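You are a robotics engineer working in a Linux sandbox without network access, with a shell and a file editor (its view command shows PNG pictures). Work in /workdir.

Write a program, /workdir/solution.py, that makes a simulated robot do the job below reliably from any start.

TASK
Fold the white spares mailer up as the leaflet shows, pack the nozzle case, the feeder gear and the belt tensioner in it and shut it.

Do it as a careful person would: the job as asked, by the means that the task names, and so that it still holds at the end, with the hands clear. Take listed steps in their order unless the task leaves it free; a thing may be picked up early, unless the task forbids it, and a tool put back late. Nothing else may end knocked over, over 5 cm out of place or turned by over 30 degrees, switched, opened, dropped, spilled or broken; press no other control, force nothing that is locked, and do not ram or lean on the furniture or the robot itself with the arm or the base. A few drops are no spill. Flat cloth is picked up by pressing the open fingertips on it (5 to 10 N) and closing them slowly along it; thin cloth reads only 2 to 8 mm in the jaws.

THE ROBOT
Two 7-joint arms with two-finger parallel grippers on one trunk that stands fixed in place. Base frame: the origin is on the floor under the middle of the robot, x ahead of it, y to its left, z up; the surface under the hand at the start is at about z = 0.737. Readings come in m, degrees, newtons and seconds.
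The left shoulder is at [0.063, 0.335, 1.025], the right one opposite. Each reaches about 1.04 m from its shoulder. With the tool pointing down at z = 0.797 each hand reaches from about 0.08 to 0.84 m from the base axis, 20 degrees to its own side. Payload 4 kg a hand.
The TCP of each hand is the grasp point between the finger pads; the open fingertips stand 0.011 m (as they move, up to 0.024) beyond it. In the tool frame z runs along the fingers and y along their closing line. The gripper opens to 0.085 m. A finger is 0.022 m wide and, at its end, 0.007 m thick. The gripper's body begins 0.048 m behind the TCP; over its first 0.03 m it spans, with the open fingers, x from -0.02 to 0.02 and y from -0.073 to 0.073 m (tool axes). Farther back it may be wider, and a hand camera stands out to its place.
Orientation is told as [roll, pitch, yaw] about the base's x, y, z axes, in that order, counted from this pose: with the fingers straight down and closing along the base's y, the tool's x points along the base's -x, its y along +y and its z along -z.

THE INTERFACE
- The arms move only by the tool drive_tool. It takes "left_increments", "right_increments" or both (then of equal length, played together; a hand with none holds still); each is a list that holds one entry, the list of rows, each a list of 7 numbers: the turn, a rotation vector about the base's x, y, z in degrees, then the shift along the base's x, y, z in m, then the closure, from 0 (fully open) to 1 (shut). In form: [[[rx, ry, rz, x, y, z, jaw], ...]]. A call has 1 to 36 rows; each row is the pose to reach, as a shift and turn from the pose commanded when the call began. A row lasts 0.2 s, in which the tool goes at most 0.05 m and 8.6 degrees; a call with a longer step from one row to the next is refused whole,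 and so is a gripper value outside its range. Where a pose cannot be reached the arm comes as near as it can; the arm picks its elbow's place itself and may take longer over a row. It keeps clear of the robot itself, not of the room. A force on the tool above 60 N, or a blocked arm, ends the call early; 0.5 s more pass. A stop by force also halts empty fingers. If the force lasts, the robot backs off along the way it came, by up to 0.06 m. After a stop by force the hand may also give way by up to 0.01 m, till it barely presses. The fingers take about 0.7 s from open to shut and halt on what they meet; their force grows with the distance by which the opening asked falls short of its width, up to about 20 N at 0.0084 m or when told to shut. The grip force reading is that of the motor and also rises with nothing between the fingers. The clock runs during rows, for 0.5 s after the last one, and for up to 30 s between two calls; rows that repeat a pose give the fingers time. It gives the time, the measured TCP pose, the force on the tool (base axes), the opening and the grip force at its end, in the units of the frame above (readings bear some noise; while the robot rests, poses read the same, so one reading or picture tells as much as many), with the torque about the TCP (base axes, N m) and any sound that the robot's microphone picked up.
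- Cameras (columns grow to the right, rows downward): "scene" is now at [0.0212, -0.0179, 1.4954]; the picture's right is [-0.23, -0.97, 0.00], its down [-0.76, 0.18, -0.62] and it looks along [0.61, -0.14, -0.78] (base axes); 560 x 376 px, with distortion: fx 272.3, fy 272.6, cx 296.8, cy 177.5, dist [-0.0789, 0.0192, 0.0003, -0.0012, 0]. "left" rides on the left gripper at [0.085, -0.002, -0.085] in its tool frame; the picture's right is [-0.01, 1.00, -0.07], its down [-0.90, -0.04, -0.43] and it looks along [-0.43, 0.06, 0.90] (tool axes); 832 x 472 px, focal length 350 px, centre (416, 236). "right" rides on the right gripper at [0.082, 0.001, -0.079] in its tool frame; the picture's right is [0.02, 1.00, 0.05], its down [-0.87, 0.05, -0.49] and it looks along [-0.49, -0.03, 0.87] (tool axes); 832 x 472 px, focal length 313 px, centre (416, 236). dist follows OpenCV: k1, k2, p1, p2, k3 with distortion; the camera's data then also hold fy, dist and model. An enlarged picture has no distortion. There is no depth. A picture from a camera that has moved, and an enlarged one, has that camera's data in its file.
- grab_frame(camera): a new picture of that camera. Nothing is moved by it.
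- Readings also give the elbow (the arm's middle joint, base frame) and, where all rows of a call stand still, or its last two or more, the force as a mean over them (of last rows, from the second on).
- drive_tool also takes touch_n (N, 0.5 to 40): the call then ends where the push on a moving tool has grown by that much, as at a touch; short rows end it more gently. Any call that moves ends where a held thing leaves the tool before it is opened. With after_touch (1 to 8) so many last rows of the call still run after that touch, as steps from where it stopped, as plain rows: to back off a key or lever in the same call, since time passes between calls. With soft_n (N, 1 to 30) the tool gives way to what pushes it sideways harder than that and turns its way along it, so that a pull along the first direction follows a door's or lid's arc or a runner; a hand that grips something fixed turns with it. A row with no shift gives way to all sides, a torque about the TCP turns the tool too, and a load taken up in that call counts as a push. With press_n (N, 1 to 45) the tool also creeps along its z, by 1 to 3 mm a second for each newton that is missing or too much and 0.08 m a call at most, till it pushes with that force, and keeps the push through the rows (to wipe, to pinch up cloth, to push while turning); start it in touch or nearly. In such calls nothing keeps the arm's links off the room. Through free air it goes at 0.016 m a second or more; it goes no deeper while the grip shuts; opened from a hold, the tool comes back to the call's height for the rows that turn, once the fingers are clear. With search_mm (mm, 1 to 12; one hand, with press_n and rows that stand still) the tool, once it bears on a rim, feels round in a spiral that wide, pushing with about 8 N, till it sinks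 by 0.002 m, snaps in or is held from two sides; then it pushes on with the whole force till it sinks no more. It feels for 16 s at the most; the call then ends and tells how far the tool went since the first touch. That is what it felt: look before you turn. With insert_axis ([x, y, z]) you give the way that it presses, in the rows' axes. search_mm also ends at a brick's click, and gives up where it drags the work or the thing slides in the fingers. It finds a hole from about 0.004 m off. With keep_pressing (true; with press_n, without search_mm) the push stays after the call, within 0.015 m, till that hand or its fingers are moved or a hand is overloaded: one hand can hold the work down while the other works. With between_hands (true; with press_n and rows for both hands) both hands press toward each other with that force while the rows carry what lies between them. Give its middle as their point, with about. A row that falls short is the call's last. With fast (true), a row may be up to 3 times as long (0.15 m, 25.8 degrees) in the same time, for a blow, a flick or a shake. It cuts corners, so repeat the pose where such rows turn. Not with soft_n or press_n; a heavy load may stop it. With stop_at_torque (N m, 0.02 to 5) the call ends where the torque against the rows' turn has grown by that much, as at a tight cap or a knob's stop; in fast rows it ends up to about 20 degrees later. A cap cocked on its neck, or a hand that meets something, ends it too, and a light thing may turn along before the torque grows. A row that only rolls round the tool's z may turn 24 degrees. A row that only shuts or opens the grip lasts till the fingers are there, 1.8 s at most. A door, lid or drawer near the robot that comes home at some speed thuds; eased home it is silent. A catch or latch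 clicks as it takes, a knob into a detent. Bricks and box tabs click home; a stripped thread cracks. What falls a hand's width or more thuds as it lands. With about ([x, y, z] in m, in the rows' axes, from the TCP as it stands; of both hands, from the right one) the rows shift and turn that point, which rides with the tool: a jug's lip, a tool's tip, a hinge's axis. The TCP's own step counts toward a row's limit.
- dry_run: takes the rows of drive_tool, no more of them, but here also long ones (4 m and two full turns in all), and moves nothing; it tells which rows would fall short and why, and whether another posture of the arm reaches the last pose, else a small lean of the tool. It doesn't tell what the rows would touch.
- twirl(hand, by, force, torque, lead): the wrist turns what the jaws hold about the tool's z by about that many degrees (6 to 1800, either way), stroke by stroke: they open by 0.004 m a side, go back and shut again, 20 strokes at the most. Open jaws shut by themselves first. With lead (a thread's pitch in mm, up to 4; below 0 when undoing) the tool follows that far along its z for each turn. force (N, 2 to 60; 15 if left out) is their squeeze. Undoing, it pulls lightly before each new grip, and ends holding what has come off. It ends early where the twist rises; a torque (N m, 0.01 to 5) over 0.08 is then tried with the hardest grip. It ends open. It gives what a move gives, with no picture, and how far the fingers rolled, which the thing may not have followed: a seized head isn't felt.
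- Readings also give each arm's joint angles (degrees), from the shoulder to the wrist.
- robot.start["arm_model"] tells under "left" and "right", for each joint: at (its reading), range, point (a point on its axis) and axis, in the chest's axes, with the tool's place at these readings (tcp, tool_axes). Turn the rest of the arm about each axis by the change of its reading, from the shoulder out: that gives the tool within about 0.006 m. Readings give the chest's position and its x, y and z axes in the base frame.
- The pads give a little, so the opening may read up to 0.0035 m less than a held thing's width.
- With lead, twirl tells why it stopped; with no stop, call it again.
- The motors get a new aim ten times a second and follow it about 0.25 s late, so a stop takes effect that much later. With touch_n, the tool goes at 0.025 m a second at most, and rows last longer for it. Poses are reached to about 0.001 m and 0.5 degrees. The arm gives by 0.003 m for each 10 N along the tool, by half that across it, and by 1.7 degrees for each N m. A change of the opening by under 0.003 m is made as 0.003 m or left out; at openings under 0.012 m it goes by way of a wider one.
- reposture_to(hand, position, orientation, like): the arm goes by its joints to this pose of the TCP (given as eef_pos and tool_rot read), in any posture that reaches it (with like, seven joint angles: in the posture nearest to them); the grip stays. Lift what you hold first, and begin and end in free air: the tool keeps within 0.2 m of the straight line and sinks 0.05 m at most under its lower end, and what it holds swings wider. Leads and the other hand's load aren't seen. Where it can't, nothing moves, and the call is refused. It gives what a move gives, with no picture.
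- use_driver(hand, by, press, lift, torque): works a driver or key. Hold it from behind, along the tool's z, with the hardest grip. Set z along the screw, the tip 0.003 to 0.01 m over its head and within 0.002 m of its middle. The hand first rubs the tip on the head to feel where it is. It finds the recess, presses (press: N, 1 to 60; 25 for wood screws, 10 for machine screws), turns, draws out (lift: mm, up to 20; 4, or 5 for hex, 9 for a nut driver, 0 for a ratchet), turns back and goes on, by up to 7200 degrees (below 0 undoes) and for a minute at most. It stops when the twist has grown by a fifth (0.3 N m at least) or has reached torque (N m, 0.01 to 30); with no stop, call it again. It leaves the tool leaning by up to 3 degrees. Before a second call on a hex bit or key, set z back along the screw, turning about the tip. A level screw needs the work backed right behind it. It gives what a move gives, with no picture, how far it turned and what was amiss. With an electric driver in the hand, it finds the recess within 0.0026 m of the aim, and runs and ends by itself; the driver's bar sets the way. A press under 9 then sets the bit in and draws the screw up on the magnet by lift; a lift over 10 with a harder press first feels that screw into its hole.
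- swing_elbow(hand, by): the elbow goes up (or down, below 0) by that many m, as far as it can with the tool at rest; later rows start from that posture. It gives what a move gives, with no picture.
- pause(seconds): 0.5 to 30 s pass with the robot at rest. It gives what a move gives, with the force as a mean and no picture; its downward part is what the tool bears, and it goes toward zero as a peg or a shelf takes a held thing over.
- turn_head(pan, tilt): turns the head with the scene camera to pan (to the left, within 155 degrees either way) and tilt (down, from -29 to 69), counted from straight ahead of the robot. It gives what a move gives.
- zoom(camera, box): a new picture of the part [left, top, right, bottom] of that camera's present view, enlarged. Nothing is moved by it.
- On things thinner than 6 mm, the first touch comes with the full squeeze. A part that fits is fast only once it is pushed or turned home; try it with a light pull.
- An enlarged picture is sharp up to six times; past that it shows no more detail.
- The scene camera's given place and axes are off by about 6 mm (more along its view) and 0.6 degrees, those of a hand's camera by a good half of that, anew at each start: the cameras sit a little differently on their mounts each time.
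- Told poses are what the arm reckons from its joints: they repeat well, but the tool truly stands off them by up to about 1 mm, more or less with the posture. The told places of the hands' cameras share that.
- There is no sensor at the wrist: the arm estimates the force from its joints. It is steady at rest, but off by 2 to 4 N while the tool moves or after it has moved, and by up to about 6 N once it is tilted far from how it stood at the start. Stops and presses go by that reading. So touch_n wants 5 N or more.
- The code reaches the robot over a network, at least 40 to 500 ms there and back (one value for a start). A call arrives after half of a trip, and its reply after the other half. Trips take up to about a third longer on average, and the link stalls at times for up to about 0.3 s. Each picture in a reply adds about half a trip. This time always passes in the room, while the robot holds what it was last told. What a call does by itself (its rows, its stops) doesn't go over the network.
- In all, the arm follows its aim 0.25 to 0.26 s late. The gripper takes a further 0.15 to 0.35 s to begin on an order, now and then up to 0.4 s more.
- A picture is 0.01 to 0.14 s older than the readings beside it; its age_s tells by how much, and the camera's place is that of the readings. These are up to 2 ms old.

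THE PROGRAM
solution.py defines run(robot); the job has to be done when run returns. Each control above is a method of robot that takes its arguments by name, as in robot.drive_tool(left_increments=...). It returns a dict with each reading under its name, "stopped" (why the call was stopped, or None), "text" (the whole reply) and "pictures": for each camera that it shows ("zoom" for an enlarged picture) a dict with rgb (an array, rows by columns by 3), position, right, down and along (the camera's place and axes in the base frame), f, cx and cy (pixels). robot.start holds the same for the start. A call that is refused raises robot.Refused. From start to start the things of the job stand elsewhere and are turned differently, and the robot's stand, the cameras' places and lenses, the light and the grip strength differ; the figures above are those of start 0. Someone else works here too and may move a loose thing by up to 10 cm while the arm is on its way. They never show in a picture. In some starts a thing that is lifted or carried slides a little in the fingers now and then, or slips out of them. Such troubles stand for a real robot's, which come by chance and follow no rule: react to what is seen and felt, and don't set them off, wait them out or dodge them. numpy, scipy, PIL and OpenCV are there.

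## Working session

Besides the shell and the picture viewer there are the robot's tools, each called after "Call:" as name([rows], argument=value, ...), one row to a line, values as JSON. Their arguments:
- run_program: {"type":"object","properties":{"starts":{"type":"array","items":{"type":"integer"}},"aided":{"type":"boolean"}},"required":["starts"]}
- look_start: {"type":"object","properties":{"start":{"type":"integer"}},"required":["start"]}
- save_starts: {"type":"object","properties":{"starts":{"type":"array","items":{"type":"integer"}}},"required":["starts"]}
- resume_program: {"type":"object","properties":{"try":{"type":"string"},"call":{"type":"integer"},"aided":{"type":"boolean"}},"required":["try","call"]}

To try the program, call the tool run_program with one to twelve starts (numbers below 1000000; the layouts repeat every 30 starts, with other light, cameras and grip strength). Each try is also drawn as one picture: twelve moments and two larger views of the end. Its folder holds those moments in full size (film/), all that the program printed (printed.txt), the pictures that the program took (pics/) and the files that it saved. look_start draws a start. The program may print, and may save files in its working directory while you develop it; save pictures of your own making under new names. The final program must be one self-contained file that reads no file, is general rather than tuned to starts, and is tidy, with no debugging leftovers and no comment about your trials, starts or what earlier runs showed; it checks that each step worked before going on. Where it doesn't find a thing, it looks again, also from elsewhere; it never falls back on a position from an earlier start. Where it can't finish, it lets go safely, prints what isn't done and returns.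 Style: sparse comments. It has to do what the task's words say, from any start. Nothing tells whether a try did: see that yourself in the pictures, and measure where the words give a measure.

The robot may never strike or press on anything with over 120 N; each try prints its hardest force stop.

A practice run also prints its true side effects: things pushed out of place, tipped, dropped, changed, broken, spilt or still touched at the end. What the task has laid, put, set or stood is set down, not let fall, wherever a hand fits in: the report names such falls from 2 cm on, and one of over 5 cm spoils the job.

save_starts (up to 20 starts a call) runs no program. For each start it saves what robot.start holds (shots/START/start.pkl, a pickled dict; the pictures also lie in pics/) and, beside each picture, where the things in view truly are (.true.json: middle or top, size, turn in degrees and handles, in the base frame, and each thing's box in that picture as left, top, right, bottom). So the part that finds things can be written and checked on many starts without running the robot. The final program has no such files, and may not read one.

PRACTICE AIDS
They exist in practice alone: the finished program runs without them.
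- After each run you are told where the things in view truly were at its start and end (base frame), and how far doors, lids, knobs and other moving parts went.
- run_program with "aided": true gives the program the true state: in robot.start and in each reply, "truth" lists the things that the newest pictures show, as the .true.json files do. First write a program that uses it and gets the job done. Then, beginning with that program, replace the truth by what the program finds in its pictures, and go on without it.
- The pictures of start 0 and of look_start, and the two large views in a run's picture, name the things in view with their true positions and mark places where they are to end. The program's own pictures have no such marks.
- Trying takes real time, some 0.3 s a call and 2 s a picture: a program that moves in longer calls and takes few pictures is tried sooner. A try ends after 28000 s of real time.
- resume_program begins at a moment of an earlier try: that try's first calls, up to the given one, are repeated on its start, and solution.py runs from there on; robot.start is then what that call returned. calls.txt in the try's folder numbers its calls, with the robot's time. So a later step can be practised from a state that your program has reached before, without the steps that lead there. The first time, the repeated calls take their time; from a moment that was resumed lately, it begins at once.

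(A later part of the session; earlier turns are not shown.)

```bash
cd /workdir && wc -l src/*.py && cat src/b_move.py
```

```text
  153 src/a_geom.py
  198 src/b_move.py
  280 src/c_see.py
  609 src/d_job.py
 1240 total
# ---------------------------------------------------------------- arms and hands

DOWNWARD = np.diag([-1.0, 1.0, -1.0])
POSE = ("x", "y", "z", "out", "back", "camera", "gap")
SHUT_FINGERS = np.array([(x, s * y, z) for x in (-11, 11) for s in (-1, 1)
                         for y, z in ((5, 0), (12.5, -7), (12.5, -22))])


def tip_length(gap):
    """How far the fingertips stand beyond the TCP at this opening."""
    return np.sqrt(57.15 ** 2 - (gap / 2 - 5.48) ** 2) - 32.89


def attitude(out, back, camera):
    return rotation([-back, out, 0]) @ rotation(UP * (camera - 180)) @ DOWNWARD


def mirrored(pose, h):
    pose = np.array(pose, float)
    if h == LEFT:
        pose[[0, 3, 5]] = -pose[0], -pose[3], 180 - pose[5]
    return pose


def touching(point, normal, *lean):
    """The pose in which shut fingers lie against a card that has this middle point and normal."""
    normal = np.array(normal, float)
    stand_off = HALF_CARD - (SHUT_FINGERS @ attitude(*lean).T @ normal).min()
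    return [*(point + normal * stand_off), *lean, 0]


class Arm:
    def __init__(self, start, h):
        model = start["arm_model"][NAME[h]]
        chest, origin = np.array(start["chest axes"]), np.array(start["chest position"])
        self.zero, self.limits = np.array(model["at"]), np.array(model["range"])
        self.points = (model["point"] @ chest + origin) * 1000
        self.axes = unit(model["axis"]) @ chest
        self.tcp = (model["tcp"] @ chest + origin) * 1000
        self.tool = (model["tool_axes"] @ chest).T

    def forward(self, joints):
        turn, shift, points, axes = np.eye(3), np.zeros(3), [], []
        steps = rotation(self.axes * (joints - self.zero)[:, None])
        for point, axis, step in zip(self.points, self.axes, steps):
            points.append(turn @ point + shift)
            axes.append(turn @ axis)
            turn, shift = turn @ step, shift + turn @ (point - step @ point)
        return turn @ self.tcp + shift, turn @ self.tool, np.array(points), np.array(axes)

    def posture(self, tcp, tool):
        """Elbow-up joint angles for a pose, and whether they reach it with room to spare."""
        rest, weight = np.array([0, 40, 0, 75, 0, 60, 0.0]), np.array([0, .06, .3, .06, .15, .15, .03])
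        joints, wrist = rest.copy(), tcp - 310 * tool[:, 2] - self.points[0]
        joints[0] = np.degrees(np.arctan2(wrist[1], wrist[0])) * self.axes[0, 2]
        _, turn, _, axes = self.forward(joints)
        joints[6] = np.degrees(np.arctan2(np.cross(turn[:, 0], tool[:, 0]) @ axes[6], turn[:, 0] @ tool[:, 0]))
        for i in range(50):
            place, turn, points, axes = self.forward(joints)
            error = np.r_[tcp - place, 300 * np.radians(rotvec(tool @ turn.T))]
            jacobian = np.vstack([np.cross(axes, place - points).T, 300 * axes.T])
            inverse = jacobian.T @ np.linalg.inv(jacobian @ jacobian.T + 100 * np.eye(6))
            step = np.degrees(inverse @ error)
            if i < 42:
                step += (np.eye(7) - inverse @ jacobian) @ (weight * (rest - joints))
            joints = np.clip(wrap(joints + step * 15 / max(15, abs(step).max())), *self.limits.T)
        return joints, np.linalg.norm(error) < 1 and joints[3] > 25 and abs(joints[6]) < 160


class Hands:
    """Moves the hands through poses given in a frame on the table.

    A pose is the place of the fingertips, the hand's lean outward and backward, the side that its
    camera faces (0 outward, 90 away from the robot) and the gap. The left hand's are mirrored in x.
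    """

    def __init__(self, robot, frame):
        self.robot, self.frame, self.now = robot, frame, dict(robot.start)
        self.arms = {h: Arm(robot.start, h) for h in NAME}
        self.aim = {h: self.measured(h) for h in NAME}
        self.gap = {h: min(85, self.width(h)) for h in NAME}
        self.offset = {h: np.zeros(3) for h in NAME}
        self.clicked = False

    def note(self, reply):
        self.now.update(reply)
        self.clicked |= "click" in str(reply.get("heard"))
        return reply

    def measured(self, h):
        turn = Rotation.from_euler("xyz", self.now[NAME[h] + "_tool_rot"], degrees=True)
        return np.array(self.now[NAME[h] + "_eef_pos"]) * 1000, turn.as_matrix() @ DOWNWARD

    def width(self, h):
        return self.now[NAME[h] + "_width"] * 1000

    def joints(self, h):
        return np.array(self.now[NAME[h] + "_joint angles"])

    def tool_pose(self, h, pose, frame=None):
        pose, frame = mirrored(pose, h), frame or self.frame
        tool = frame.axes @ attitude(*pose[3:6])
        return frame.to_base(pose[:3]) - self.offset[h] - tool[:, 2] * tip_length(pose[6]), tool

    def pose(self, h, tool_pose=None):
        tcp, tool = tool_pose or self.aim[h]
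        tip = self.frame.from_base(tcp + self.offset[h] + tool[:, 2] * tip_length(self.gap[h]))
        tool = self.frame.axes.T @ tool
        out, back = unit(-tool[:2, 2]) * np.degrees(np.arccos(np.clip(-tool[2, 2], -1, 1)))
        side = rotation([back, -out, 0]) @ tool[:, 0]
        pose = mirrored([*tip, out, back, np.degrees(np.arctan2(side[1], side[0])), self.gap[h]], h)
        pose[5] = wrap(pose[5], -56)
        return pose

    def reaches(self, h, pose):
        return self.arms[h].posture(*self.tool_pose(h, pose))[1]

    def rows(self, ways, step):
        """Fills in rows between way points: whole poses, their first values, or dicts of changes."""
        rows = {h: [self.pose(h)] for h in ways}
        for points in zip(*ways.values()):
            goals, count = {}, 1
            for h, point in zip(ways, points):
                changes = point if isinstance(point, dict) else dict(zip(POSE, point))
                goals[h] = np.array([changes.get(key, old) for key, old in zip(POSE, rows[h][-1])])
                d = goals[h] - rows[h][-1]
                count = max(count, np.linalg.norm(d[:3]) / step, (np.hypot(*d[3:5]) + abs(d[5])) / 8)
            for h in ways:
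                rows[h].extend(np.linspace(rows[h][-1], goals[h], int(np.ceil(count)) + 1)[1:])
        return {h: poses[1:] for h, poses in rows.items()}

    def move(self, ways, step=35, **options):
        rows = self.rows(ways, step)
        while any(rows.values()):
            increments = {}
            for h, poses in rows.items():
                (start, facing), listed = self.aim[h], []
                for pose in poses[:36]:
                    tcp, tool = self.aim[h] = self.tool_pose(h, pose)
                    self.gap[h] = float(np.clip(pose[6], 0, 85))
                    listed.append(np.r_[rotvec(tool @ facing.T), (tcp - start) / 1000, 1 - self.gap[h] / 85].tolist())
                increments[NAME[h] + "_increments"] = [listed]
            reply = self.note(self.robot.drive_tool(**increments, **options))
            stopped, done = reply["stopped"] or ("out of reach" if "out of reach" in reply["text"] else ""), 36
            if stopped:
                self.aim.update({h: self.measured(h) for h in ways})
                if "as was asked" in stopped:
                    return False
                if "left the tool" not in stopped:
                    raise Trouble("a move ended early: " + stopped)
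                told = reply["text"].partition("stopped in row ")[2].split()
                done = int(told[0]) - 1 if told else 0
            rows = {h: poses[done:] for h, poses in rows.items()}
        return True

    def go(self, h, *points, step=35, **changes):
        self.move({h: [*points, changes] if changes else points}, step)

    def wait(self, seconds):
        self.note(self.robot.pause(seconds=seconds))

    def feel_down(self, h, lowest):
        """Lowers the hand till it touches, and gives the height of its fingertips."""
        if self.move({h: [dict(z=lowest)]}, step=1.2, touch_n=7):
            raise Trouble("felt nothing where the table should be")
        self.wait(0.5)
        return self.pose(h, self.measured(h))[2]

    def reposture(self, h, pose):
        tcp, tool = self.tool_pose(h, [*pose[:6], self.gap[h]])
        angles = Rotation.from_matrix(tool @ DOWNWARD).as_euler("xyz", degrees=True)
        self.note(self.robot.reposture_to(hand=NAME[h], position=(tcp / 1000).tolist(), orientation=angles.tolist(),
                                          like=self.arms[h].posture(tcp, tool)[0].tolist()))
        self.aim[h] = tcp, tool

    def unwind(self, h):
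        """In free air: restores the usual posture where the wrist has flipped."""
        joints = self.joints(h)
        if abs(joints[2]) > 60 or abs(joints[4]) > 80 or joints[5] < 0:
            self.reposture(h, self.pose(h))
        elif np.linalg.norm(self.measured(h)[0] - self.aim[h][0]) > 1.5:
            self.aim[h] = self.measured(h)

    def bodies(self):
        """Balls (x, y, z, radius) that cover both arms."""
        balls = []
        for h in NAME:
            points = self.arms[h].forward(self.joints(h))[2]
            (tcp, tool), half = self.measured(h), self.width(h) / 2
            chain = [points[1], points[3], points[5], tcp - 125 * tool[:, 2]]
            balls += [[*p, 58] for a, b in zip(chain, chain[1:]) for p in np.linspace(a, b, 9)]
            parts = [(80, 0, -100, 36), (50, 0, -150, 50), (-42, 0, -100, 28), (0, 0, -75, 45)]
            for s in (-1, 1):
                parts += [(0, s * 50, -55, 30), (0, s * (half + 15), -18, 22), (0, s * (half + 5), 8, 17)]
            balls += [[*(tcp + tool @ part[:3]), part[3]] for part in parts]
        return np.array(balls)
```

```bash
cd /workdir && cat src/d_job.py | sed -n 1,420p
```

```text
# ---------------------------------------------------------------- planning

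CORNER = np.array([145.0, 65.0, 0.0])  # where a fingertip fits between an ear and a side wall
WIDEST_SLANT = 70
PACKING_LEAN = 17


def edge_at(edge, y):
    return edge.origin[0] - (y - edge.origin[1]) * np.tan(np.radians(edge.turn))


def overhanging_place(edge):
    """Where the blank lies square to the robot, with its front wall over the table's edge."""
    return Frame(edge_at(edge, 0) + 82 - 90 * abs(np.tan(np.radians(edge.turn))), 0, edge.origin[2])


def working_place(edge):
    x = max(edge_at(edge, 93) + 62, edge_at(edge, -93) + 62, edge_at(edge, 165) + 52, edge_at(edge, 0) + 80)
    return Frame(max(x, min(545, edge_at(edge, 0) + 120)), 0, edge.origin[2])


def plan_drag(blank, edge):
    """The corner for the right fingertip, the left one opposite, and the places the blank goes through."""
    goal, plans = overhanging_place(edge), []
    if abs(blank.origin[0] - goal.origin[0]) < 11 and abs(blank.origin[1]) < 20 and abs(wrap(blank.turn)) < 5:
        return None

    def to_spare(frame, corner):
        return edge.from_base(frame.to_base([corner, -corner]))[:, 1].min() - 14

    for signs in itertools.product((1, -1), (1, -1), (0,)):
        corner, turn = CORNER * signs, wrap(blank.turn)
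        slant = wrap(turn + np.degrees(np.arctan2(corner[1], corner[0])))
        if abs(slant) > WIDEST_SLANT + 4:
            continue
        way = [Frame(*blank.origin, turn)]
        for turn in np.linspace(turn, turn + np.clip(slant - turn, -WIDEST_SLANT, WIDEST_SLANT) - slant, 13):
            frame = Frame(np.interp(abs(turn), (0, 80), (goal.origin[0], edge_at(edge, 0) + 160)), *goal.origin[1:], turn)
            frame.origin[0] -= min(to_spare(frame, corner), to_spare(frame, corner * (1, -1, 0)) * (abs(turn) > 80), 0)
            way.append(frame)
        cost = abs(turn) + (way[-1].origin[0] - goal.origin[0]) / 10 - 20 * min(to_spare(blank, corner) + 6, 0)
        plans.append((cost + (slant / 45) ** 4, corner, way))
    return min(plans, key=lambda plan: plan[0])[1:]


def swept_points(blank, edge):
    """Points that the blank and the fingertips pass on the way to the table's edge."""
    points = np.vstack([MARKS[::6], [(170 * x, 85 * y, 0) for x in (-1, 1) for y in (-1, 1)]])
    frames = [blank, working_place(edge)]
    for _ in range(4):
        way = (plan_drag(blank, edge) or (None, [blank, blank]))[1]
        frames += [Frame(*place, blank.turn) for place in np.linspace(way[0].origin, way[1].origin, 8)] + way
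        blank = way[-1]
    return np.vstack([frame.to_base(points) for frame in frames])


# ---------------------------------------------------------------- fingertip poses for the folds

def under_front_wall(angle):
    (c, s), by = cs(angle), ramp(angle, 0, 30, 60, 90, 150)
    radius, off = by(66, 56, 52, 54, 57), by(16, 15, 12, 10, 6)
    return [55, -51.5 - radius * c - off * s, 1.5 + radius * s - off * c, 0, -by(34, 34, 34, 34, 32), 90, 0]


def behind_tuck(angle):
    (c, s), by = cs(angle), ramp(angle, 10, 30, 60, 95, 118)
    return [by(56, 56, 55, 54, 52), 51.5 + 192 * c + by(20, 20, 22, 19, 17) * s, 1.5 + 192 * s - by(22, 24, 22, 16, 12) * c,
            by(67, 69, 72, 68, 55), by(-22, -18, -5, 10, 16), by(160, 160, 165, 180, 180), 0]


def behind_lid(angle, radius=80):
    (c, s), by = cs(angle), ramp(angle, 118, 147)
    return touching([by(30, 20), 51.5 + radius * c, 1.5 + radius * s], [0, s, -c], by(40, 35), by(17, 0), 180)


def at_front_ear(angle):
    c, s = cs(angle)
    return touching([90 + 33 * c, -51.5 + 33 * s, 28], [s, -c, 0], np.interp(angle, (90, 155), (25, 10)), -6, 270)


def at_back_ear(angle):
    (c, s), by = cs(angle), ramp(angle, 0, 45, 90, 120, 155)
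    return touching([90 + 33 * c, by(52, 52, 54, 56, 57) - 33 * s, by(22, 22, 24, 24, 22)], [s, c, 0],
                    by(48, 52, 45, 30, 10), by(0, -10, -15, -17, -20), 270)


def beside(x, z, out, gap=0):
    """The pose that has the inner fingertip at this place by a side wall."""
    c, s = cs(out)
    return [x + gap / 2 * c, -8, z - gap / 2 * s, out, -3, 270, gap]


def under_side(angle):
    (c, s), radius = cs(angle), np.interp(angle, (10, 60), (129, 120))
    return beside(93 + radius * c + 10 * s, max(8, 1.5 + radius * s - 12 * c), np.interp(angle, (30, 90), (45, 30)))


def over_inner_wall(angle, out, gap, off=2):
    (c, s), (half_c, half_s) = cs(angle), cs(angle / 2)
    return beside(93 - 7 * half_s - 46 * s + off * c, 70.5 + 7 * half_c + 46 * c + off * s, out, gap)


def round_tuck(angle, gap=0):
    c, s = cs(angle - 4)
    return [52, 63 - 40 * s, 168.6 + 40 * c, 90, 0, angle - 4, gap]


def behind_wing(angle):
    c, s = cs(angle)
    return [82.3 + 42 * c + 4 * s, 85 - 42 * s + 8 * c, 118, 70, 0, 180, 70]


def on_lid(angle, along, out=0):
    c, s = cs(angle)
    return np.array([50.3 - along * s + out * c, 70.5 + along * c + out * s])


def over_tuck(angle, gap):
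    c, s = cs(angle)
    y, z = on_lid(0, 98.5) + (10 * max(c, 0) - 43 * s, 43 * c + 2 * s)
    return [0, y + gap / 2, z, 0, 0, 0, gap]


def astride_lid(lid, tuck):
    """One fingertip on the lid, the other on the tuck flap."""
    c, s = cs(lid + tuck)
    front = on_lid(lid, 98.5) + (-43 * s - 1.5 * c, 43 * c - 1.5 * s)
    rear = on_lid(lid, np.interp(lid, (0, 60), (84, 53)), -1.5)
    y, z = rear - front
    return [0, *(front + rear) / 2, 0, -np.degrees(np.arctan2(z, y)), 0, np.hypot(y, z)]


def pressing_lid(angle, back=0):
    c, s = cs(back)
    return [0, *(on_lid(angle, 53, -1.5) + (-37.5 * c, 37.5 * s)), 0, back, 0, 75]


def sweep(pose, start, end, step=10):
    return [pose(angle) for angle in np.linspace(start, end, int(abs(end - start) / step) + 2)]


# ---------------------------------------------------------------- the job

class Job:
    def __init__(self, robot):
        self.robot, self.hands = robot, Hands(robot, Frame(620, 0, 737))
        self.eyes = Eyes(robot, self.hands)
        self.go, self.wait, self.state = self.hands.go, self.hands.wait, self.eyes.state
        self.spares, self.holder = {}, None

    def steps(self):
        return [("find the mailer", self.survey),
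                ("make room", self.make_room),
                ("bring the blank to the table's edge", self.square_up),
                ("fold up the front wall", self.fold_front),
                ("fold up the back wall", self.fold_back),
                ("fold in the right ears", lambda: self.fold_ears(RIGHT)),
                ("fold in the left ears", lambda: self.fold_ears(LEFT)),
                ("lock the left side wall", lambda: self.fold_side(LEFT)),
                ("lock the right side wall", lambda: self.fold_side(RIGHT)),
                ("pack the spares", self.pack),
                ("fold the tuck flap", self.fold_tuck),
                ("fold in the right wing", lambda: self.fold_wing(RIGHT)),
                ("fold in the left wing", lambda: self.fold_wing(LEFT)),
                ("shut the lid", self.shut)]

    def look(self, *hands, **expected):
        """Looks with the scene camera and these hands' cameras; gives the angles of the creases named."""
        self.state.update(expected)
        self.eyes.look(*expected, hands=hands)
        return [self.state[name] for name in expected]

    def both(self, *points, step=35):
        self.hands.move({h: points for h in NAME}, step)

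    def square_frame(self):
        self.hands.frame = Frame(560, 0, self.state["z"])

    def stand_back(self):
        self.square_frame()
        self.both(dict(z=150), [450, -270, 220, 0, 0, 90, 0], step=45)
        for h in NAME:
            self.hands.unwind(h)

    def park(self, h, camera):
        pose = self.hands.pose(h)
        self.go(h, dict(z=max(pose[2], 110)), [250, -40, 170, 15, 0, np.clip(camera, 0, 250), 0])
        self.hands.unwind(h)

    # ------------------------------------------------------------ getting ready

    def survey(self):
        for h in NAME:
            self.hands.reposture(h, [450, -330, 240, 0, 0, 90])
        self.both(dict(gap=0))
        for tilt in (50, 56, 44):
            self.hands.note(self.robot.turn_head(pan=0, tilt=tilt))
            if self.eyes.find_blank(300):
                self.feel_table()
                if self.eyes.calibrate(self.views_of_blank()):
                    return
                self.stand_back()
        raise Trouble("the flat blank can't be made out")

    def feel_table(self):
        self.hands.frame = Frame(*self.eyes.mailer().origin)
        h = RIGHT if self.state["y"] < 0 else LEFT
        self.go(h, [0, -15, 150, 0, -15, 0], z=22)
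        self.state["z"] += self.hands.feel_down(h, -20) - 2 * HALF_CARD - 1
        self.go(h, z=120)

    def views_of_blank(self):
        self.hands.frame = Frame(min(self.state["x"], 630), self.state["y"] * 0.7, self.state["z"])
        views = []
        for pose in ([130, -100, 150, 0, 0, 240], [130, 50, 170, 0, 0, 120], [200, -20, 170, 0, 0, 10]):
            self.both(pose)
            views += [self.eyes.view(NAME[h]) for h in NAME]
        self.stand_back()
        return [*views, self.eyes.whole_mailer()]

    def find_spares(self, names):
        self.stand_back()
        view = self.eyes.close_up(self.eyes.edge.to_base([(x, y, 0) for x in (-560, 560) for y in (0, 420)]))
        found = {name: self.eyes.spare(name, view) for name in names}
        for x, h in itertools.product((380, 200), NAME):
            if not all(found.values()):
                self.go(h, [x, 100, 300, 0, 0, 90])
                view = self.eyes.view(NAME[h])
                found = {name: spare or self.eyes.spare(name, view) for name, spare in found.items()}
                self.stand_back()
        if not all(found.values()):
            raise Trouble("can't find the " + " or the ".join(name for name in names if not found[name]))
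        self.spares.update(found)

    def grip_for(self, name, for_packing):
        """The cost of the best grip on a spare, its hand and its pose."""
        spare, frame, grips = self.spares[name], self.hands.frame, []
        x, y, _ = frame.from_base(spare.origin)
        h = RIGHT if x > 0 else LEFT
        turns = range(0, 360, 30 if name == "feeder gear" else 180 if for_packing else 90)
        for turn, lean in itertools.product(turns, (PACKING_LEAN,) if for_packing else (0, 12, -12, 22, -22, 32, -32)):
            width = spare.length if turn % 180 else spare.width
            (c, s), gap = cs(spare.turn - frame.turn + turn), min(width + 26, 85)
            pose = mirrored([x, y, 3 + 11 * cs(abs(lean))[1], lean * c, lean * s, spare.turn - frame.turn + turn, gap], h)
            pose[5] = wrap(pose[5], -56)
            fingers = Frame(*spare.origin, spare.turn + turn).to_base(
                [(u, side * (gap / 2 + v), 0) for u in (-11, 0, 11) for v in (0, 15) for side in (-1, 1)])
            room = min((abs(other.from_base(fingers)[:, :2]) - (other.length / 2, other.width / 2)).max(1).min()
                       for other in self.spares.values() if other is not spare)
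            if -40 < pose[5] < 275:
                grips.append((abs(lean) + width / 2 + abs(pose[5] - 150) / 40 + 10 * max(4 - room, 0), h, pose))
        return next((grip for grip in sorted(grips, key=lambda grip: grip[0]) if self.hands.reaches(*grip[1:])), None)

    def pick(self, name, for_packing):
        """Takes a spare and gives the hand and its pose, or None if it got nothing."""
        h, settled = None, False
        for _ in range(4):
            grip = self.grip_for(name, for_packing)
            if grip is None or h == -grip[1]:
                return None
            _, h, pose = grip
            self.go(h, [*pose[:2], 110, *pose[3:]], step=45)
            if settled:
                break
            spare = self.eyes.spare(name, self.eyes.view(NAME[h]))
            if spare is None:
                return None
            settled, self.spares[name] = np.linalg.norm(spare.origin - self.spares[name].origin) < 15, spare
        else:
            return None
        self.go(h, z=32)
        if self.hands.move({h: [pose]}, step=5, touch_n=14):
            self.go(h, dict(gap=0), dict(gap=0))
            if self.holds_spare(h):
                return h, pose
        self.go(h, dict(gap=pose[6]), z=110)
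        return None

    def holds_spare(self, h):
        return self.hands.width(h) > 10

    def set_down(self, h, z):
        self.go(h, z=z + 18)
        self.go(h, z=z, step=6)
        self.go(h, gap=min(self.hands.width(h) + 7, 85))
        self.go(h, z=45)

    def in_the_way(self, place, swept):
        return abs(place[1]) < 330 or np.linalg.norm(swept[:, :2] - place[:2], axis=1).min() < 55

    def set_aside(self, name, swept):
        taken = self.pick(name, False)
        if not taken:
            return
        (h, pose), edge = taken, self.eyes.edge
        others = [spare.origin for other, spare in self.spares.items() if other != name]

        def cost(spot):
            crowded = max(115 - np.linalg.norm(others - spot, axis=1).min(), 0)
            swept_over = max(68 - np.linalg.norm(swept[:, :2] - spot[:2], axis=1).min(), 0)
            far_out = max(abs(edge.from_base(spot)[0]) - 550, 0) + max(spot[0] - 720, 0)
            return np.hypot(spot[0] - 600, 2 * (abs(spot[1]) - 345)) + 8 * crowded + 30 * (swept_over + far_out)

        spots = [np.array([edge_at(edge, y) + depth, y, edge.origin[2]])
                 for y in -h * np.arange(345, 540, 15) for depth in range(65, 330, 15)]
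        x, y, _ = self.hands.frame.from_base(min(spots, key=cost))
        self.go(h, dict(z=40), [h * x, y])
        self.set_down(h, pose[2] + 0.5)

    def make_room(self):
        for _ in range(8):
            self.find_spares(SPARES)
            self.look()
            self.square_frame()
            swept = swept_points(self.eyes.mailer(), self.eyes.edge)
            names = [name for name in SPARES if self.in_the_way(self.spares[name].origin, swept)]
            if not names:
                return
            self.set_aside(min(names, key=lambda name: (self.grip_for(name, False) or [np.inf])[0]), swept)
        raise Trouble("the spares can't be got out of the way")

    def in_corner(self, h, frame, corner, z):
        """The pose with the shut fingertips at this corner of the blank, leaning as reach demands."""
        place = frame.to_base(h * corner)
        toward = (self.hands.arms[h].points[0] - place) * (1, 1, 0)
        lean = np.degrees(np.arcsin(np.clip((np.linalg.norm(toward) - 700) / 334, 0, 1))) * unit(toward) @ frame.axes
        camera = 90 * np.sign(corner[0])
        lowest = (SHUT_FINGERS @ attitude(*lean[:2], camera).T)[:, 2].min()
        pose = mirrored([*(h * corner[:2]), z - lowest, *lean[:2], camera, 0], h)
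        return self.hands.pose(h, self.hands.tool_pose(h, pose, frame))

    def square_up(self):
        for _ in range(7):
            plan = plan_drag(self.eyes.mailer(), self.eyes.edge)
            if plan is None:
                return
            corner, way = plan
            wide = corner * (1.05, 1.08, 0)
            self.square_frame()
            self.hands.move({h: [self.in_corner(h, way[0], wide, 50)] for h in NAME})
            self.look()
            self.square_frame()
            if np.linalg.norm(self.eyes.mailer().to_base(corner) - way[0].to_base(corner)) > 3:
                continue
            self.hands.move({h: [self.in_corner(h, way[0], wide, z) for z in (10, 4, -1)]
                             + [self.in_corner(h, frame, corner, -1.5) for frame in way] for h in NAME}, step=15)
            self.hands.move({h: [self.in_corner(h, way[-1], wide, z) for z in (3, 50)] for h in NAME})
            self.eyes.expect_at(way[-1])
            self.look()
        raise Trouble("the blank doesn't come to the table's edge")

    # ------------------------------------------------------------ holding the mailer

    def hold(self, h, x=52):
        """Pinches the front wall with this hand."""
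        if self.holder == h:
            return
        self.let_go()
        self.go(h, [x + 10, -57, 110, 8, 0, 0, 56])
        self.look(h)
        self.go(h, [x, -51.5 - 40 * cs(self.state["front wall"])[0], 80], dict(z=35), dict(y=-51.5, gap=0), z=34)
        self.holder, self.state["front wall"] = h, 90
        if not 1 < self.hands.width(h) < 6:
            raise Trouble("the front wall isn't between the fingers")
        self.look()

    def let_go(self, camera=250):
        h, self.holder = self.holder, None
        if h:
            self.go(h, gap=50)
            self.park(h, camera)

    def press(self, h, *way):
        self.go(h, *way, z=20)
        self.go(h, z=-8, step=8)

    # ------------------------------------------------------------ the tray

    def fold_front(self):
        self.hands.move({RIGHT: [[130, -110, 70, 0, -10, 90, 0]], LEFT: [[35, 15, 60, 0, 8, 90, 85]]})
        for overbend in (150, 155, 160):
            self.look(LEFT)
            self.press(LEFT, [35, 15])
            below = under_front_wall(0)
            self.go(RIGHT, [55, -138, 25, *below[3:]], dict(z=below[2] - 8), dict(y=below[1]))
            self.go(RIGHT, *sweep(under_front_wall, 0, overbend, 8))
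            self.wait(6)
            self.go(RIGHT, *sweep(under_front_wall, overbend, 50, 13), [55, -105, 90], [150, -105, 110, 0, -10])
            self.go(LEFT, z=100)
            if self.look(LEFT, **{"front wall": 82})[0] > 72:
                self.go(RIGHT, [220, -80, 150, 0, 0])
                self.hands.unwind(RIGHT)
                return
        raise Trouble("the front wall doesn't stay up")

    def get_under_lid(self):
        """Tilts the blank by its front wall, and lays it down again with its tuck flap on the right hand."""
        self.park(RIGHT, 160)
        self.hold(LEFT, 35)
        grip, self.hands.frame = self.hands.pose(LEFT), working_place(self.eyes.edge)
        self.go(LEFT, dict(z=38), [*grip[:2], 38, *grip[3:]], step=12)
        self.go(RIGHT, [220, 160, 120, 60, -20, 160], [180, 215, 32, 67, -22, 160])
        self.go(LEFT, z=104, out=20, step=15)
        self.go(RIGHT, behind_tuck(14))
        self.go(LEFT, z=36, out=9, step=15)
        self.go(LEFT, gap=50)
        self.holder = None
        self.press(LEFT, dict(z=110), [15, -30, 110, 0, -17, 270, 85], [15, 4, 30])
        self.eyes.expect_at(self.hands.frame)
        self.state["front wall"] = 82

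    def fold_back(self):
        for _ in range(3):
            self.get_under_lid()
            self.go(RIGHT, *sweep(behind_tuck, 14, 95), step=20)
            self.wait(2)
            self.go(RIGHT, *sweep(behind_tuck, 95, 34, 20), x=150, y=205)
            self.go(LEFT, dict(z=110, y=-30), [175, -10, 110, 20, 0, 90, 70], [175, 0, 80, 22, 0, 0])
```

```bash
cd /workdir && cat src/d_job.py | sed -n 420,620p; cat dev/wrap.py; cat dev/b.py
```

```text
            self.go(LEFT, dict(z=110, y=-30), [175, -10, 110, 20, 0, 90, 70], [175, 0, 80, 22, 0, 0])
            if self.look(LEFT, **{"back wall": 41})[0] > 25:
                break
        else:
            raise Trouble("the back wall doesn't come up")
        for overbend in (150, 155, 160):
            self.press(LEFT, [160, 0, 30])
            self.go(RIGHT, *sweep(behind_tuck, self.state["back wall"] - 4, 118), step=25)
            self.go(RIGHT, behind_lid(119, 180), behind_lid(120), step=20)
            self.go(RIGHT, *sweep(behind_lid, 120, overbend), step=6)
            self.wait(5)
            self.go(RIGHT, behind_lid(135), behind_lid(120), behind_lid(119, 180), step=20)
            self.go(RIGHT, *sweep(behind_tuck, 118, 65), x=190)
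            self.go(LEFT, dict(z=30), [175, -10, 110])
            if self.look(LEFT, **{"back wall": 82})[0] > 74:
                return self.park(RIGHT, 250)
        raise Trouble("the back wall doesn't stay up")

    def fold_ears(self, h):
        self.hold(-h)
        for name, at_ear, way in (("back ear", at_back_ear, ([175, 0, 40, 48, 0, 270, 0], [175, 82, 25])),
                                  ("front ear", at_front_ear, ([150, -85, 110, 25, -6, 270, 0],))):
            for overbend in (160, 166, 172):
                self.go(h, *way, *sweep(at_ear, -15, overbend, 8))
                self.wait(5)
                self.go(h, *sweep(at_ear, overbend, 65, 20), dict(x=170, z=60), [200, 0, 110, 25, 0])
                if self.look(h, -h, **{f"{NAME[h]} {name}": 88})[0] > 80:
                    break
            else:
                raise Trouble(f"the {NAME[h]} {name} doesn't stay in")

    def right_back_wall(self, h):
        for overbend in (106, 114, 120):
            if self.state["back wall"] < 80:
                start = self.state["back wall"] - 10
                self.go(h, [190, 0, 120, 40, 0, 250, 0], [190, *behind_tuck(start)[1:]], behind_tuck(start))
                self.go(h, *sweep(behind_tuck, start, overbend), step=15)
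                self.wait(1)
                self.go(h, *sweep(behind_tuck, overbend, 72), step=15)
                self.go(h, dict(x=190), [200, 0, 120, 40, 0, 250])
                self.look(**{"back wall": 82})

    def fold_side(self, h):
        self.hold(-h)
        self.right_back_wall(h)
        grip = self.hands.pose(-h)
        self.go(h, beside(265, 60, 45), beside(265, 8, 45))
        self.go(-h, grip + (5, 0, 14, 9, 0, 0, 0), step=5)
        self.go(h, beside(222, 8, 45))
        self.go(-h, grip, step=5)
        self.go(h, *sweep(under_side, 10, 90), step=12)
        self.go(h, over_inner_wall(15, 25, 0, 9))
        self.go(h, over_inner_wall(15, 25, 75, 9), step=6)
        self.go(h, *(over_inner_wall(angle, 21, 75, 9 - angle / 16) for angle in range(28, 101, 12)), step=8)
        self.go(h, *(over_inner_wall(*point) for point in
                     ((105, 14, 56), (120, 9, 50), (135, 5, 42), (150, 2, 34), (165, 0, 23))), step=3)
        self.go(h, [86.5, 22, 27, 0, -33, 270, 18], step=3)
        self.hands.clicked = False
        for depth in (3, -2, -6):  # the palm bears on the wall's top and drives the tab into its slot
            self.go(h, x=88, z=13, gap=18, step=2)
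            self.go(h, dict(x=89, gap=13), dict(x=89.5, gap=0), gap=0)
            self.go(h, z=depth + 4, step=1.5)
            self.go(h, dict(gap=16), z=depth, step=1)
            if self.hands.clicked:
                break
        self.go(h, dict(gap=30), x=94, out=-5, step=1)
        self.go(h, dict(z=40), z=100, y=-20)
        self.state.update({f"{NAME[h]} {name}": 90 for name in ("top", "inner")})
        if not self.hands.clicked or self.look(h, **{NAME[h] + " outer": 90})[0] < 80:
            raise Trouble(f"the {NAME[h]} side wall hasn't locked")
        self.park(h, 0)

    # ------------------------------------------------------------ packing

    def stow(self, name, x, y, side):
        """Sets a spare down in the tray, and pushes it on toward that side wall, short of the wing's way."""
        if self.grip_for(name, True) is None:
            return self.set_aside(name, Shape(self.state).marks)
        taken = self.pick(name, True)
        if not taken:
            return None
        h, pose = taken
        self.go(h, dict(z=40), [250, -20, 40, 0, -PACKING_LEAN, 270])
        if not self.holds_spare(h):
            return None
        self.look()
        width = self.hands.width(h)
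        self.go(h, dict(z=95), [h * x, y])
        self.set_down(h, pose[2] + 3.5)
        if side:
            self.go(h, dict(x=h * (x - side * (width / 2 + 18)), gap=0), z=11)
            self.go(h, x=h * side * (54 - width), step=10)
            self.go(h, x=0, z=50)
        self.go(h, [0, 0, 110, 0, -10, 270, 0])
        spare = self.eyes.spare(name, self.eyes.view(NAME[h]))
        self.park(h, 135)
        return spare

    def pack(self):
        self.let_go(135)
        for name, *place in (("nozzle case", -15, 10, -1), ("feeder gear", 12, 20, 1), ("belt tensioner", 6, 0, 0)):
            for _ in range(5):
                self.find_spares([name])
                self.look()
                spare = self.stow(name, *place)
                if spare and (abs(self.eyes.mailer().from_base(spare.origin)[:2]) < (75, 38)).all():
                    self.spares[name] = spare
                    break
            else:
                raise Trouble(f"the {name} isn't in the mailer")

    # ------------------------------------------------------------ the lid

    def fold_tuck(self):
        self.hold(LEFT)
        for overbend in (112, 120):
            self.go(RIGHT, [250, 20, 200, 50, 0, 0, 60], [160, 68, 208, 90, 0, -4], x=52)
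            self.go(RIGHT, round_tuck(0), round_tuck(0))
            self.go(RIGHT, *sweep(round_tuck, 0, overbend, 8))
            self.wait(1)
            self.go(RIGHT, *sweep(round_tuck, overbend, 62, 16))
            self.go(RIGHT, gap=40)
            self.go(RIGHT, x=190)
            if self.look(RIGHT, tuck=52)[0] > 30:
                return
        raise Trouble("the tuck flap isn't bent")

    def fold_wing(self, h):
        self.hold(-h, 52 if h == RIGHT else 25)
        for gap in (15, 10, 6):
            self.go(h, [200, 60, 160, 70, 0, 180, 70], [170, 130, 118], x=124)
            self.go(h, *sweep(behind_wing, 0, 90, 16), step=12)
            self.go(h, dict(x=72, y=35, gap=52), dict(x=50, y=36, gap=44), step=4)
            self.go(h, y=57.5 - gap / 2, gap=gap, step=2)
            self.wait(5)
            self.go(h, y=36, gap=44, step=4)
            self.go(h, dict(x=75, gap=52), dict(x=150), step=10)
            self.park(h, 0)
            self.state["back wall"] = 88
            if self.look(h, **{NAME[h] + " wing": 94})[0] > 89:
                return
        raise Trouble(f"the {NAME[h]} wing doesn't stay in")

    def shut(self):
        self.let_go(0)
        self.look(LEFT, RIGHT)
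        self.go(LEFT, [130, -10, 110, 20, 0, 0, 56], [98, -4, 85])
        self.go(LEFT, z=63, step=4)
        self.go(RIGHT, [150, -60, 240, 10, -10, 0, 70], [0, 70, 245, 10, -5], over_tuck(25, 70))
        self.go(RIGHT, over_tuck(45, 70), over_tuck(65, 70), over_tuck(85, 64), astride_lid(5, 106), step=6)
        self.go(RIGHT, *(astride_lid(*angles) for angles in
                         ((12, 104), (20, 104), (30, 107), (40, 112), (48, 115), (54, 115), (61, 114))), step=3)
        self.go(RIGHT, pressing_lid(62, -8), step=2)
        self.go(RIGHT, *sweep(pressing_lid, 70, 91, 6), step=3)
        self.wait(3)
        self.go(RIGHT, z=110, step=8)
        self.go(RIGHT, [30, -85, 100, 0, -10, 0, 0], z=54)
        self.go(RIGHT, y=-62, step=3)
        self.go(RIGHT, y=-85)
        self.go(LEFT, z=110)
        for h in NAME:
            self.park(h, 90)
        self.state.update({"tuck": 90, "left wing": 92, "right wing": 92})
        if self.look(LEFT, RIGHT, lid=90)[0] < 85:
            raise Trouble("the lid doesn't stay shut")

    def give_up(self):
        for h in NAME:
            try:
                pose = self.hands.pose(h)
                self.go(h, gap=max(pose[6], 30))
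                self.go(h, z=max(pose[2], 260), step=15)
            except (Trouble, self.robot.Refused):
                print(f"The {NAME[h]} hand could not be drawn back.")


def work(job):
    steps = job.steps()
    for i, (_, step) in enumerate(steps):
        try:
            step()
        except (Trouble, job.robot.Refused) as trouble:
            job.give_up()
            print(f"Stopped: {trouble}. Not done: " + "; ".join(name for name, _ in steps[i:]) + ".")
            return
    print("The mailer is folded, packed and shut.")


def run(robot):
    work(Job(robot))


# ================================================================ dev wrapper
import pickle, base64, traceback, time
np.set_printoptions(suppress=True, linewidth=200, precision=1)
TN = {'front wall': 'front wall', 'back wall': 'back wall', 'lid': 'lid', 'tuck flap': 'tuck'}
for _s in ('left', 'right'):
    for _a, _b in (('front ear',) * 2, ('back ear',) * 2, ('outer wall', 'outer'), ('wall top', 'top'), ('inner wall', 'inner'), ('lid wing', 'wing')):
        TN[_s + ' ' + _a] = _s + ' ' + _b
def ab(n): return ''.join(w[0] for w in n.split())
class Spy:
    def __init__(s, robot):
        s.r = robot; s.Refused = robot.Refused; s.start = dict(robot.start); s.T = {}; s.seen = []; s.n = 0; s.t = 0; s.log = open('trace.txt', 'w'); s.job = None; s.fmax = 0
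        s.note(robot.start)
    def note(s, r):
        s.t = r.get('time_s', s.t)
        if r.get('truth') is None: return
        s.seen = [t['name'].replace('white spares mailer', '').strip() for t in r['truth']]
        for n, t in zip(s.seen, r['truth']): s.T[n] = dict(t, at=s.t)
    def __getattr__(s, name):
        def call(**kw):
            r = getattr(s.r, name)(**kw); s.note(r)
            if name in ('zoom', 'grab_frame'): s.n += 1; return r
            H = s.job.hands; keep = H.now; H.now = {**keep, **r}; o = 't%.0f %s' % (s.t, name[:5]); f = lambda v: ','.join('%.0f' % x for x in v)
            fr = [x for x in traceback.extract_stack() if x.name not in ('call', 'move', 'go', 'wait', 'both', 'press', 'park', 'note')][-1]; o += ' %s:%d' % (fr.name, fr.lineno)
            for h in NAME:
                F = np.array(r[NAME[h] + '_contact_force']) @ H.frame.axes; s.fmax = max(s.fmax, np.linalg.norm(F))
                if NAME[h] + '_increments' in kw or kw.get('hand') == NAME[h] or np.linalg.norm(F) > 9:
                    o += ' %s %s w%.0f F%s J%s' % (NAME[h][0].upper(), f(H.pose(h, H.measured(h))[:3]), H.width(h), f(F), f(H.joints(h)[3:]))
            H.now = keep
            if '' in s.T:
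                m = s.T['']; o += ' | %s y%.0f t%d ' % (f(H.frame.from_base(np.array(m['centre']) * 1000)), wrap(m['yaw'] + 90 - H.frame.turn), m['tilt'])
                old = s.__dict__.setdefault('old', {})
                for n in sorted(s.seen):
                    if n in TN and abs(s.T[n]['now'] - old.get(n, 0)) > 1.4: old[n] = s.T[n]['now']; o += ' %s=%.0f' % (ab(TN[n]), old[n])
            if r.get('heard'): o += ' HEARD ' + str(r['heard'])
            if r.get('stopped'): o += ' STOP ' + r['stopped'][:70]
            if 'out of reach' in r['text']: o += ' ' + str([x for x in r['text'].split('\n') if 'out of reach' in x])[:300]
            print(o, file=s.log, flush=True)
            return r
        return call
def run(robot):
    spy = Spy(robot); ck = pickle.loads(base64.b64decode(CKPT)) if CKPT else None
    if ck: spy.start = {**ck['start'], **spy.start}
    job = spy.job = Job(spy); E = job.eyes; H = job.hands; st = E.state; recs = []; views = []
    start = {k: spy.start[k] for k in ('arm_model', 'chest axes', 'chest position')}
    init = View.__init__
    def vinit(v, camera, picture, bodies, state):
        init(v, camera, picture, bodies, state); v.n = spy.n - 1; views.append(dict(n=v.n, camera=camera, bodies=bodies, state=dict(state), T=dict(spy.T), t=spy.t))
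    View.__init__ = vinit
    def truth():
        if '' not in spy.T: return None
        m = spy.T['']; t = dict(x=m['centre'][0] * 1000, y=m['centre'][1] * 1000, turn=wrap(m['yaw'] + 90))
        t.update({TN[n]: spy.T[n]['now'] for n in TN if n in spy.T and spy.T[n]['at'] > spy.t - 6}); return t
    def report(tag, V, ok):
        t = truth(); o = '%s t%.0f #%d %s %d/%d' % (tag, spy.t, len(recs) - 1, 'ok' if ok else 'BAD', *agreement(st, V))
        if t:
            o += ' err %.1f,%.1f,%.1f' % (st['x'] - t['x'], st['y'] - t['y'], wrap(st['turn'] - t['turn']))
            o += ''.join(' %s=%.0f(%.0f)' % (ab(n), st[n], t[n]) for n in PANELS if n in t and (abs(st[n] - t[n]) > 3 or n in recs[-1]['doubtful']))
            if USE_TRUTH: st.update({k: v for k, v in t.items() if abs(st[k] - v) > (2 if k in PANELS else 1.3)})
        else: o += ' at %.0f,%.0f,%.1f' % (st['x'], st['y'], st['turn']) + ''.join(' %s=%.0f' % (ab(n), st[n]) for n in recs[-1]['doubtful'])
        print(o, file=spy.log, flush=True); return ok or bool(t and USE_TRUTH)
    follow, cal, spare = E.follow, E.calibrate, E.spare
    def f2(V, doubtful):
        recs.append(dict(kind='follow', views=[v.n for v in V], doubtful=doubtful, before=dict(st), truth=truth(), t=spy.t)); return report('  look', V, follow(V, doubtful))
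    def c2(V):
        recs.append(dict(kind='cal', views=[v.n for v in V], doubtful=(), before=dict(st), truth=truth(), t=spy.t)); ok = cal(V); report('  cal', V, ok)
        print('  z %.1f' % st['z'], spy.T.get('', {}).get('foot_top_z'), ok and 'edge %.0f %.1f' % (edge_at(E.edge, 0), E.edge.turn), file=spy.log); return ok
    def s2(name, v):
        s = spare(name, v); o = '  spare %s %s#%d ' % (name, v.camera, v.n)
        if s: o += '%s %.0f %.0fx%.0f' % (s.origin[:2], s.turn, s.length, s.width)
        if s and name in spy.T: t = spy.T[name]; o += ' err %s %.0f' % ((s.origin - np.array(t['centre']) * 1000)[:2], wrap(2 * (s.turn - 90 - t['yaw'])) / 2)
        print(o, file=spy.log, flush=True); return s
    E.follow, E.calibrate, E.spare = f2, c2, s2
    first = 0
    if ck:
        first = ck['step']; st.update(ck['state']); E.whites = ck['whites']; E.edge = ck['edge'] and Frame(*ck['edge']); H.frame = Frame(*ck['frame']); H.aim, H.gap = ck['aim'], ck['gap']
        job.holder = ck['holder']; job.spares = {n: Spare(*v) for n, v in ck['spares'].items()}; E.view('scene')
    steps = job.steps()
    def wrapped(i, name, step):
        def f():
            fr = lambda f: f and (*map(float, f.origin), float(f.turn))
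            pickle.dump(dict(step=i, t=H.now['time_s'], start=start, state=st, whites=E.whites, edge=fr(E.edge), frame=fr(H.frame), aim=H.aim, gap=H.gap, holder=job.holder,
                             spares={n: (s.origin, s.turn, s.length, s.width) for n, s in job.spares.items()}), open('ck%02d.pkl' % i, 'ab'))
            print('== %d %s' % (i, name), file=spy.log, flush=True)
            try: step()
            except Exception as e: print('!! ' + repr(e)[:300], file=spy.log, flush=True); print('step', i, 't%.0f' % spy.t, repr(e)[:120]); raise
        return name, f
    job.steps = lambda: [wrapped(i, *s) for i, s in enumerate(steps) if first <= i <= LAST]
    try: work(job)
    except Exception: print(traceback.format_exc()[-700:])
    pickle.dump(dict(recs=recs, views=views), open('looks.pkl', 'wb')); View.__init__ = init
    print('t%.0f Fmax %.0f' % (spy.t, spy.fmax))
#!/usr/bin/env python3
"""b.py [final] [truth] [last=N] [from=RUN:STEP]"""
import sys,glob,base64,pickle,re
a=dict((x.split('=')+[1])[:2] for x in sys.argv[1:])
s=''.join(open(f).read() for f in sorted(glob.glob('/workdir/src/*.py')))
if 'final' not in a:
    ck=None
    if 'from' in a:
        r,i=a['from'].split(':'); r,_,st=r.partition('_'); d=glob.glob('/workdir/runs/%03d_start%s'%(int(r),st or '*'))[0]; f=glob.glob(d+'/**/ck%02d.pkl'%int(i),recursive=True)[0]; c=pickle.load(open(f,'rb')); ck=base64.b64encode(pickle.dumps(c)).decode()
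        L=open(d+'/calls.txt').read().strip().split('\n'); print(d.split('/')[-1],'t',c['t'])
        for l in L:
            m=re.search(r'(\d+\.\d+)',l)
            if m and abs(float(m.group(1))-c['t'])<2.5: print(l[:90])
    s+=open('/workdir/dev/wrap.py').read()+'CKPT=%r\nUSE_TRUTH=%r\nLAST=%d\n'%(ck,'truth' in a,int(a.get('last',99)))
open('/workdir/solution.py','w').write(s); compile(s,'s','exec')
```

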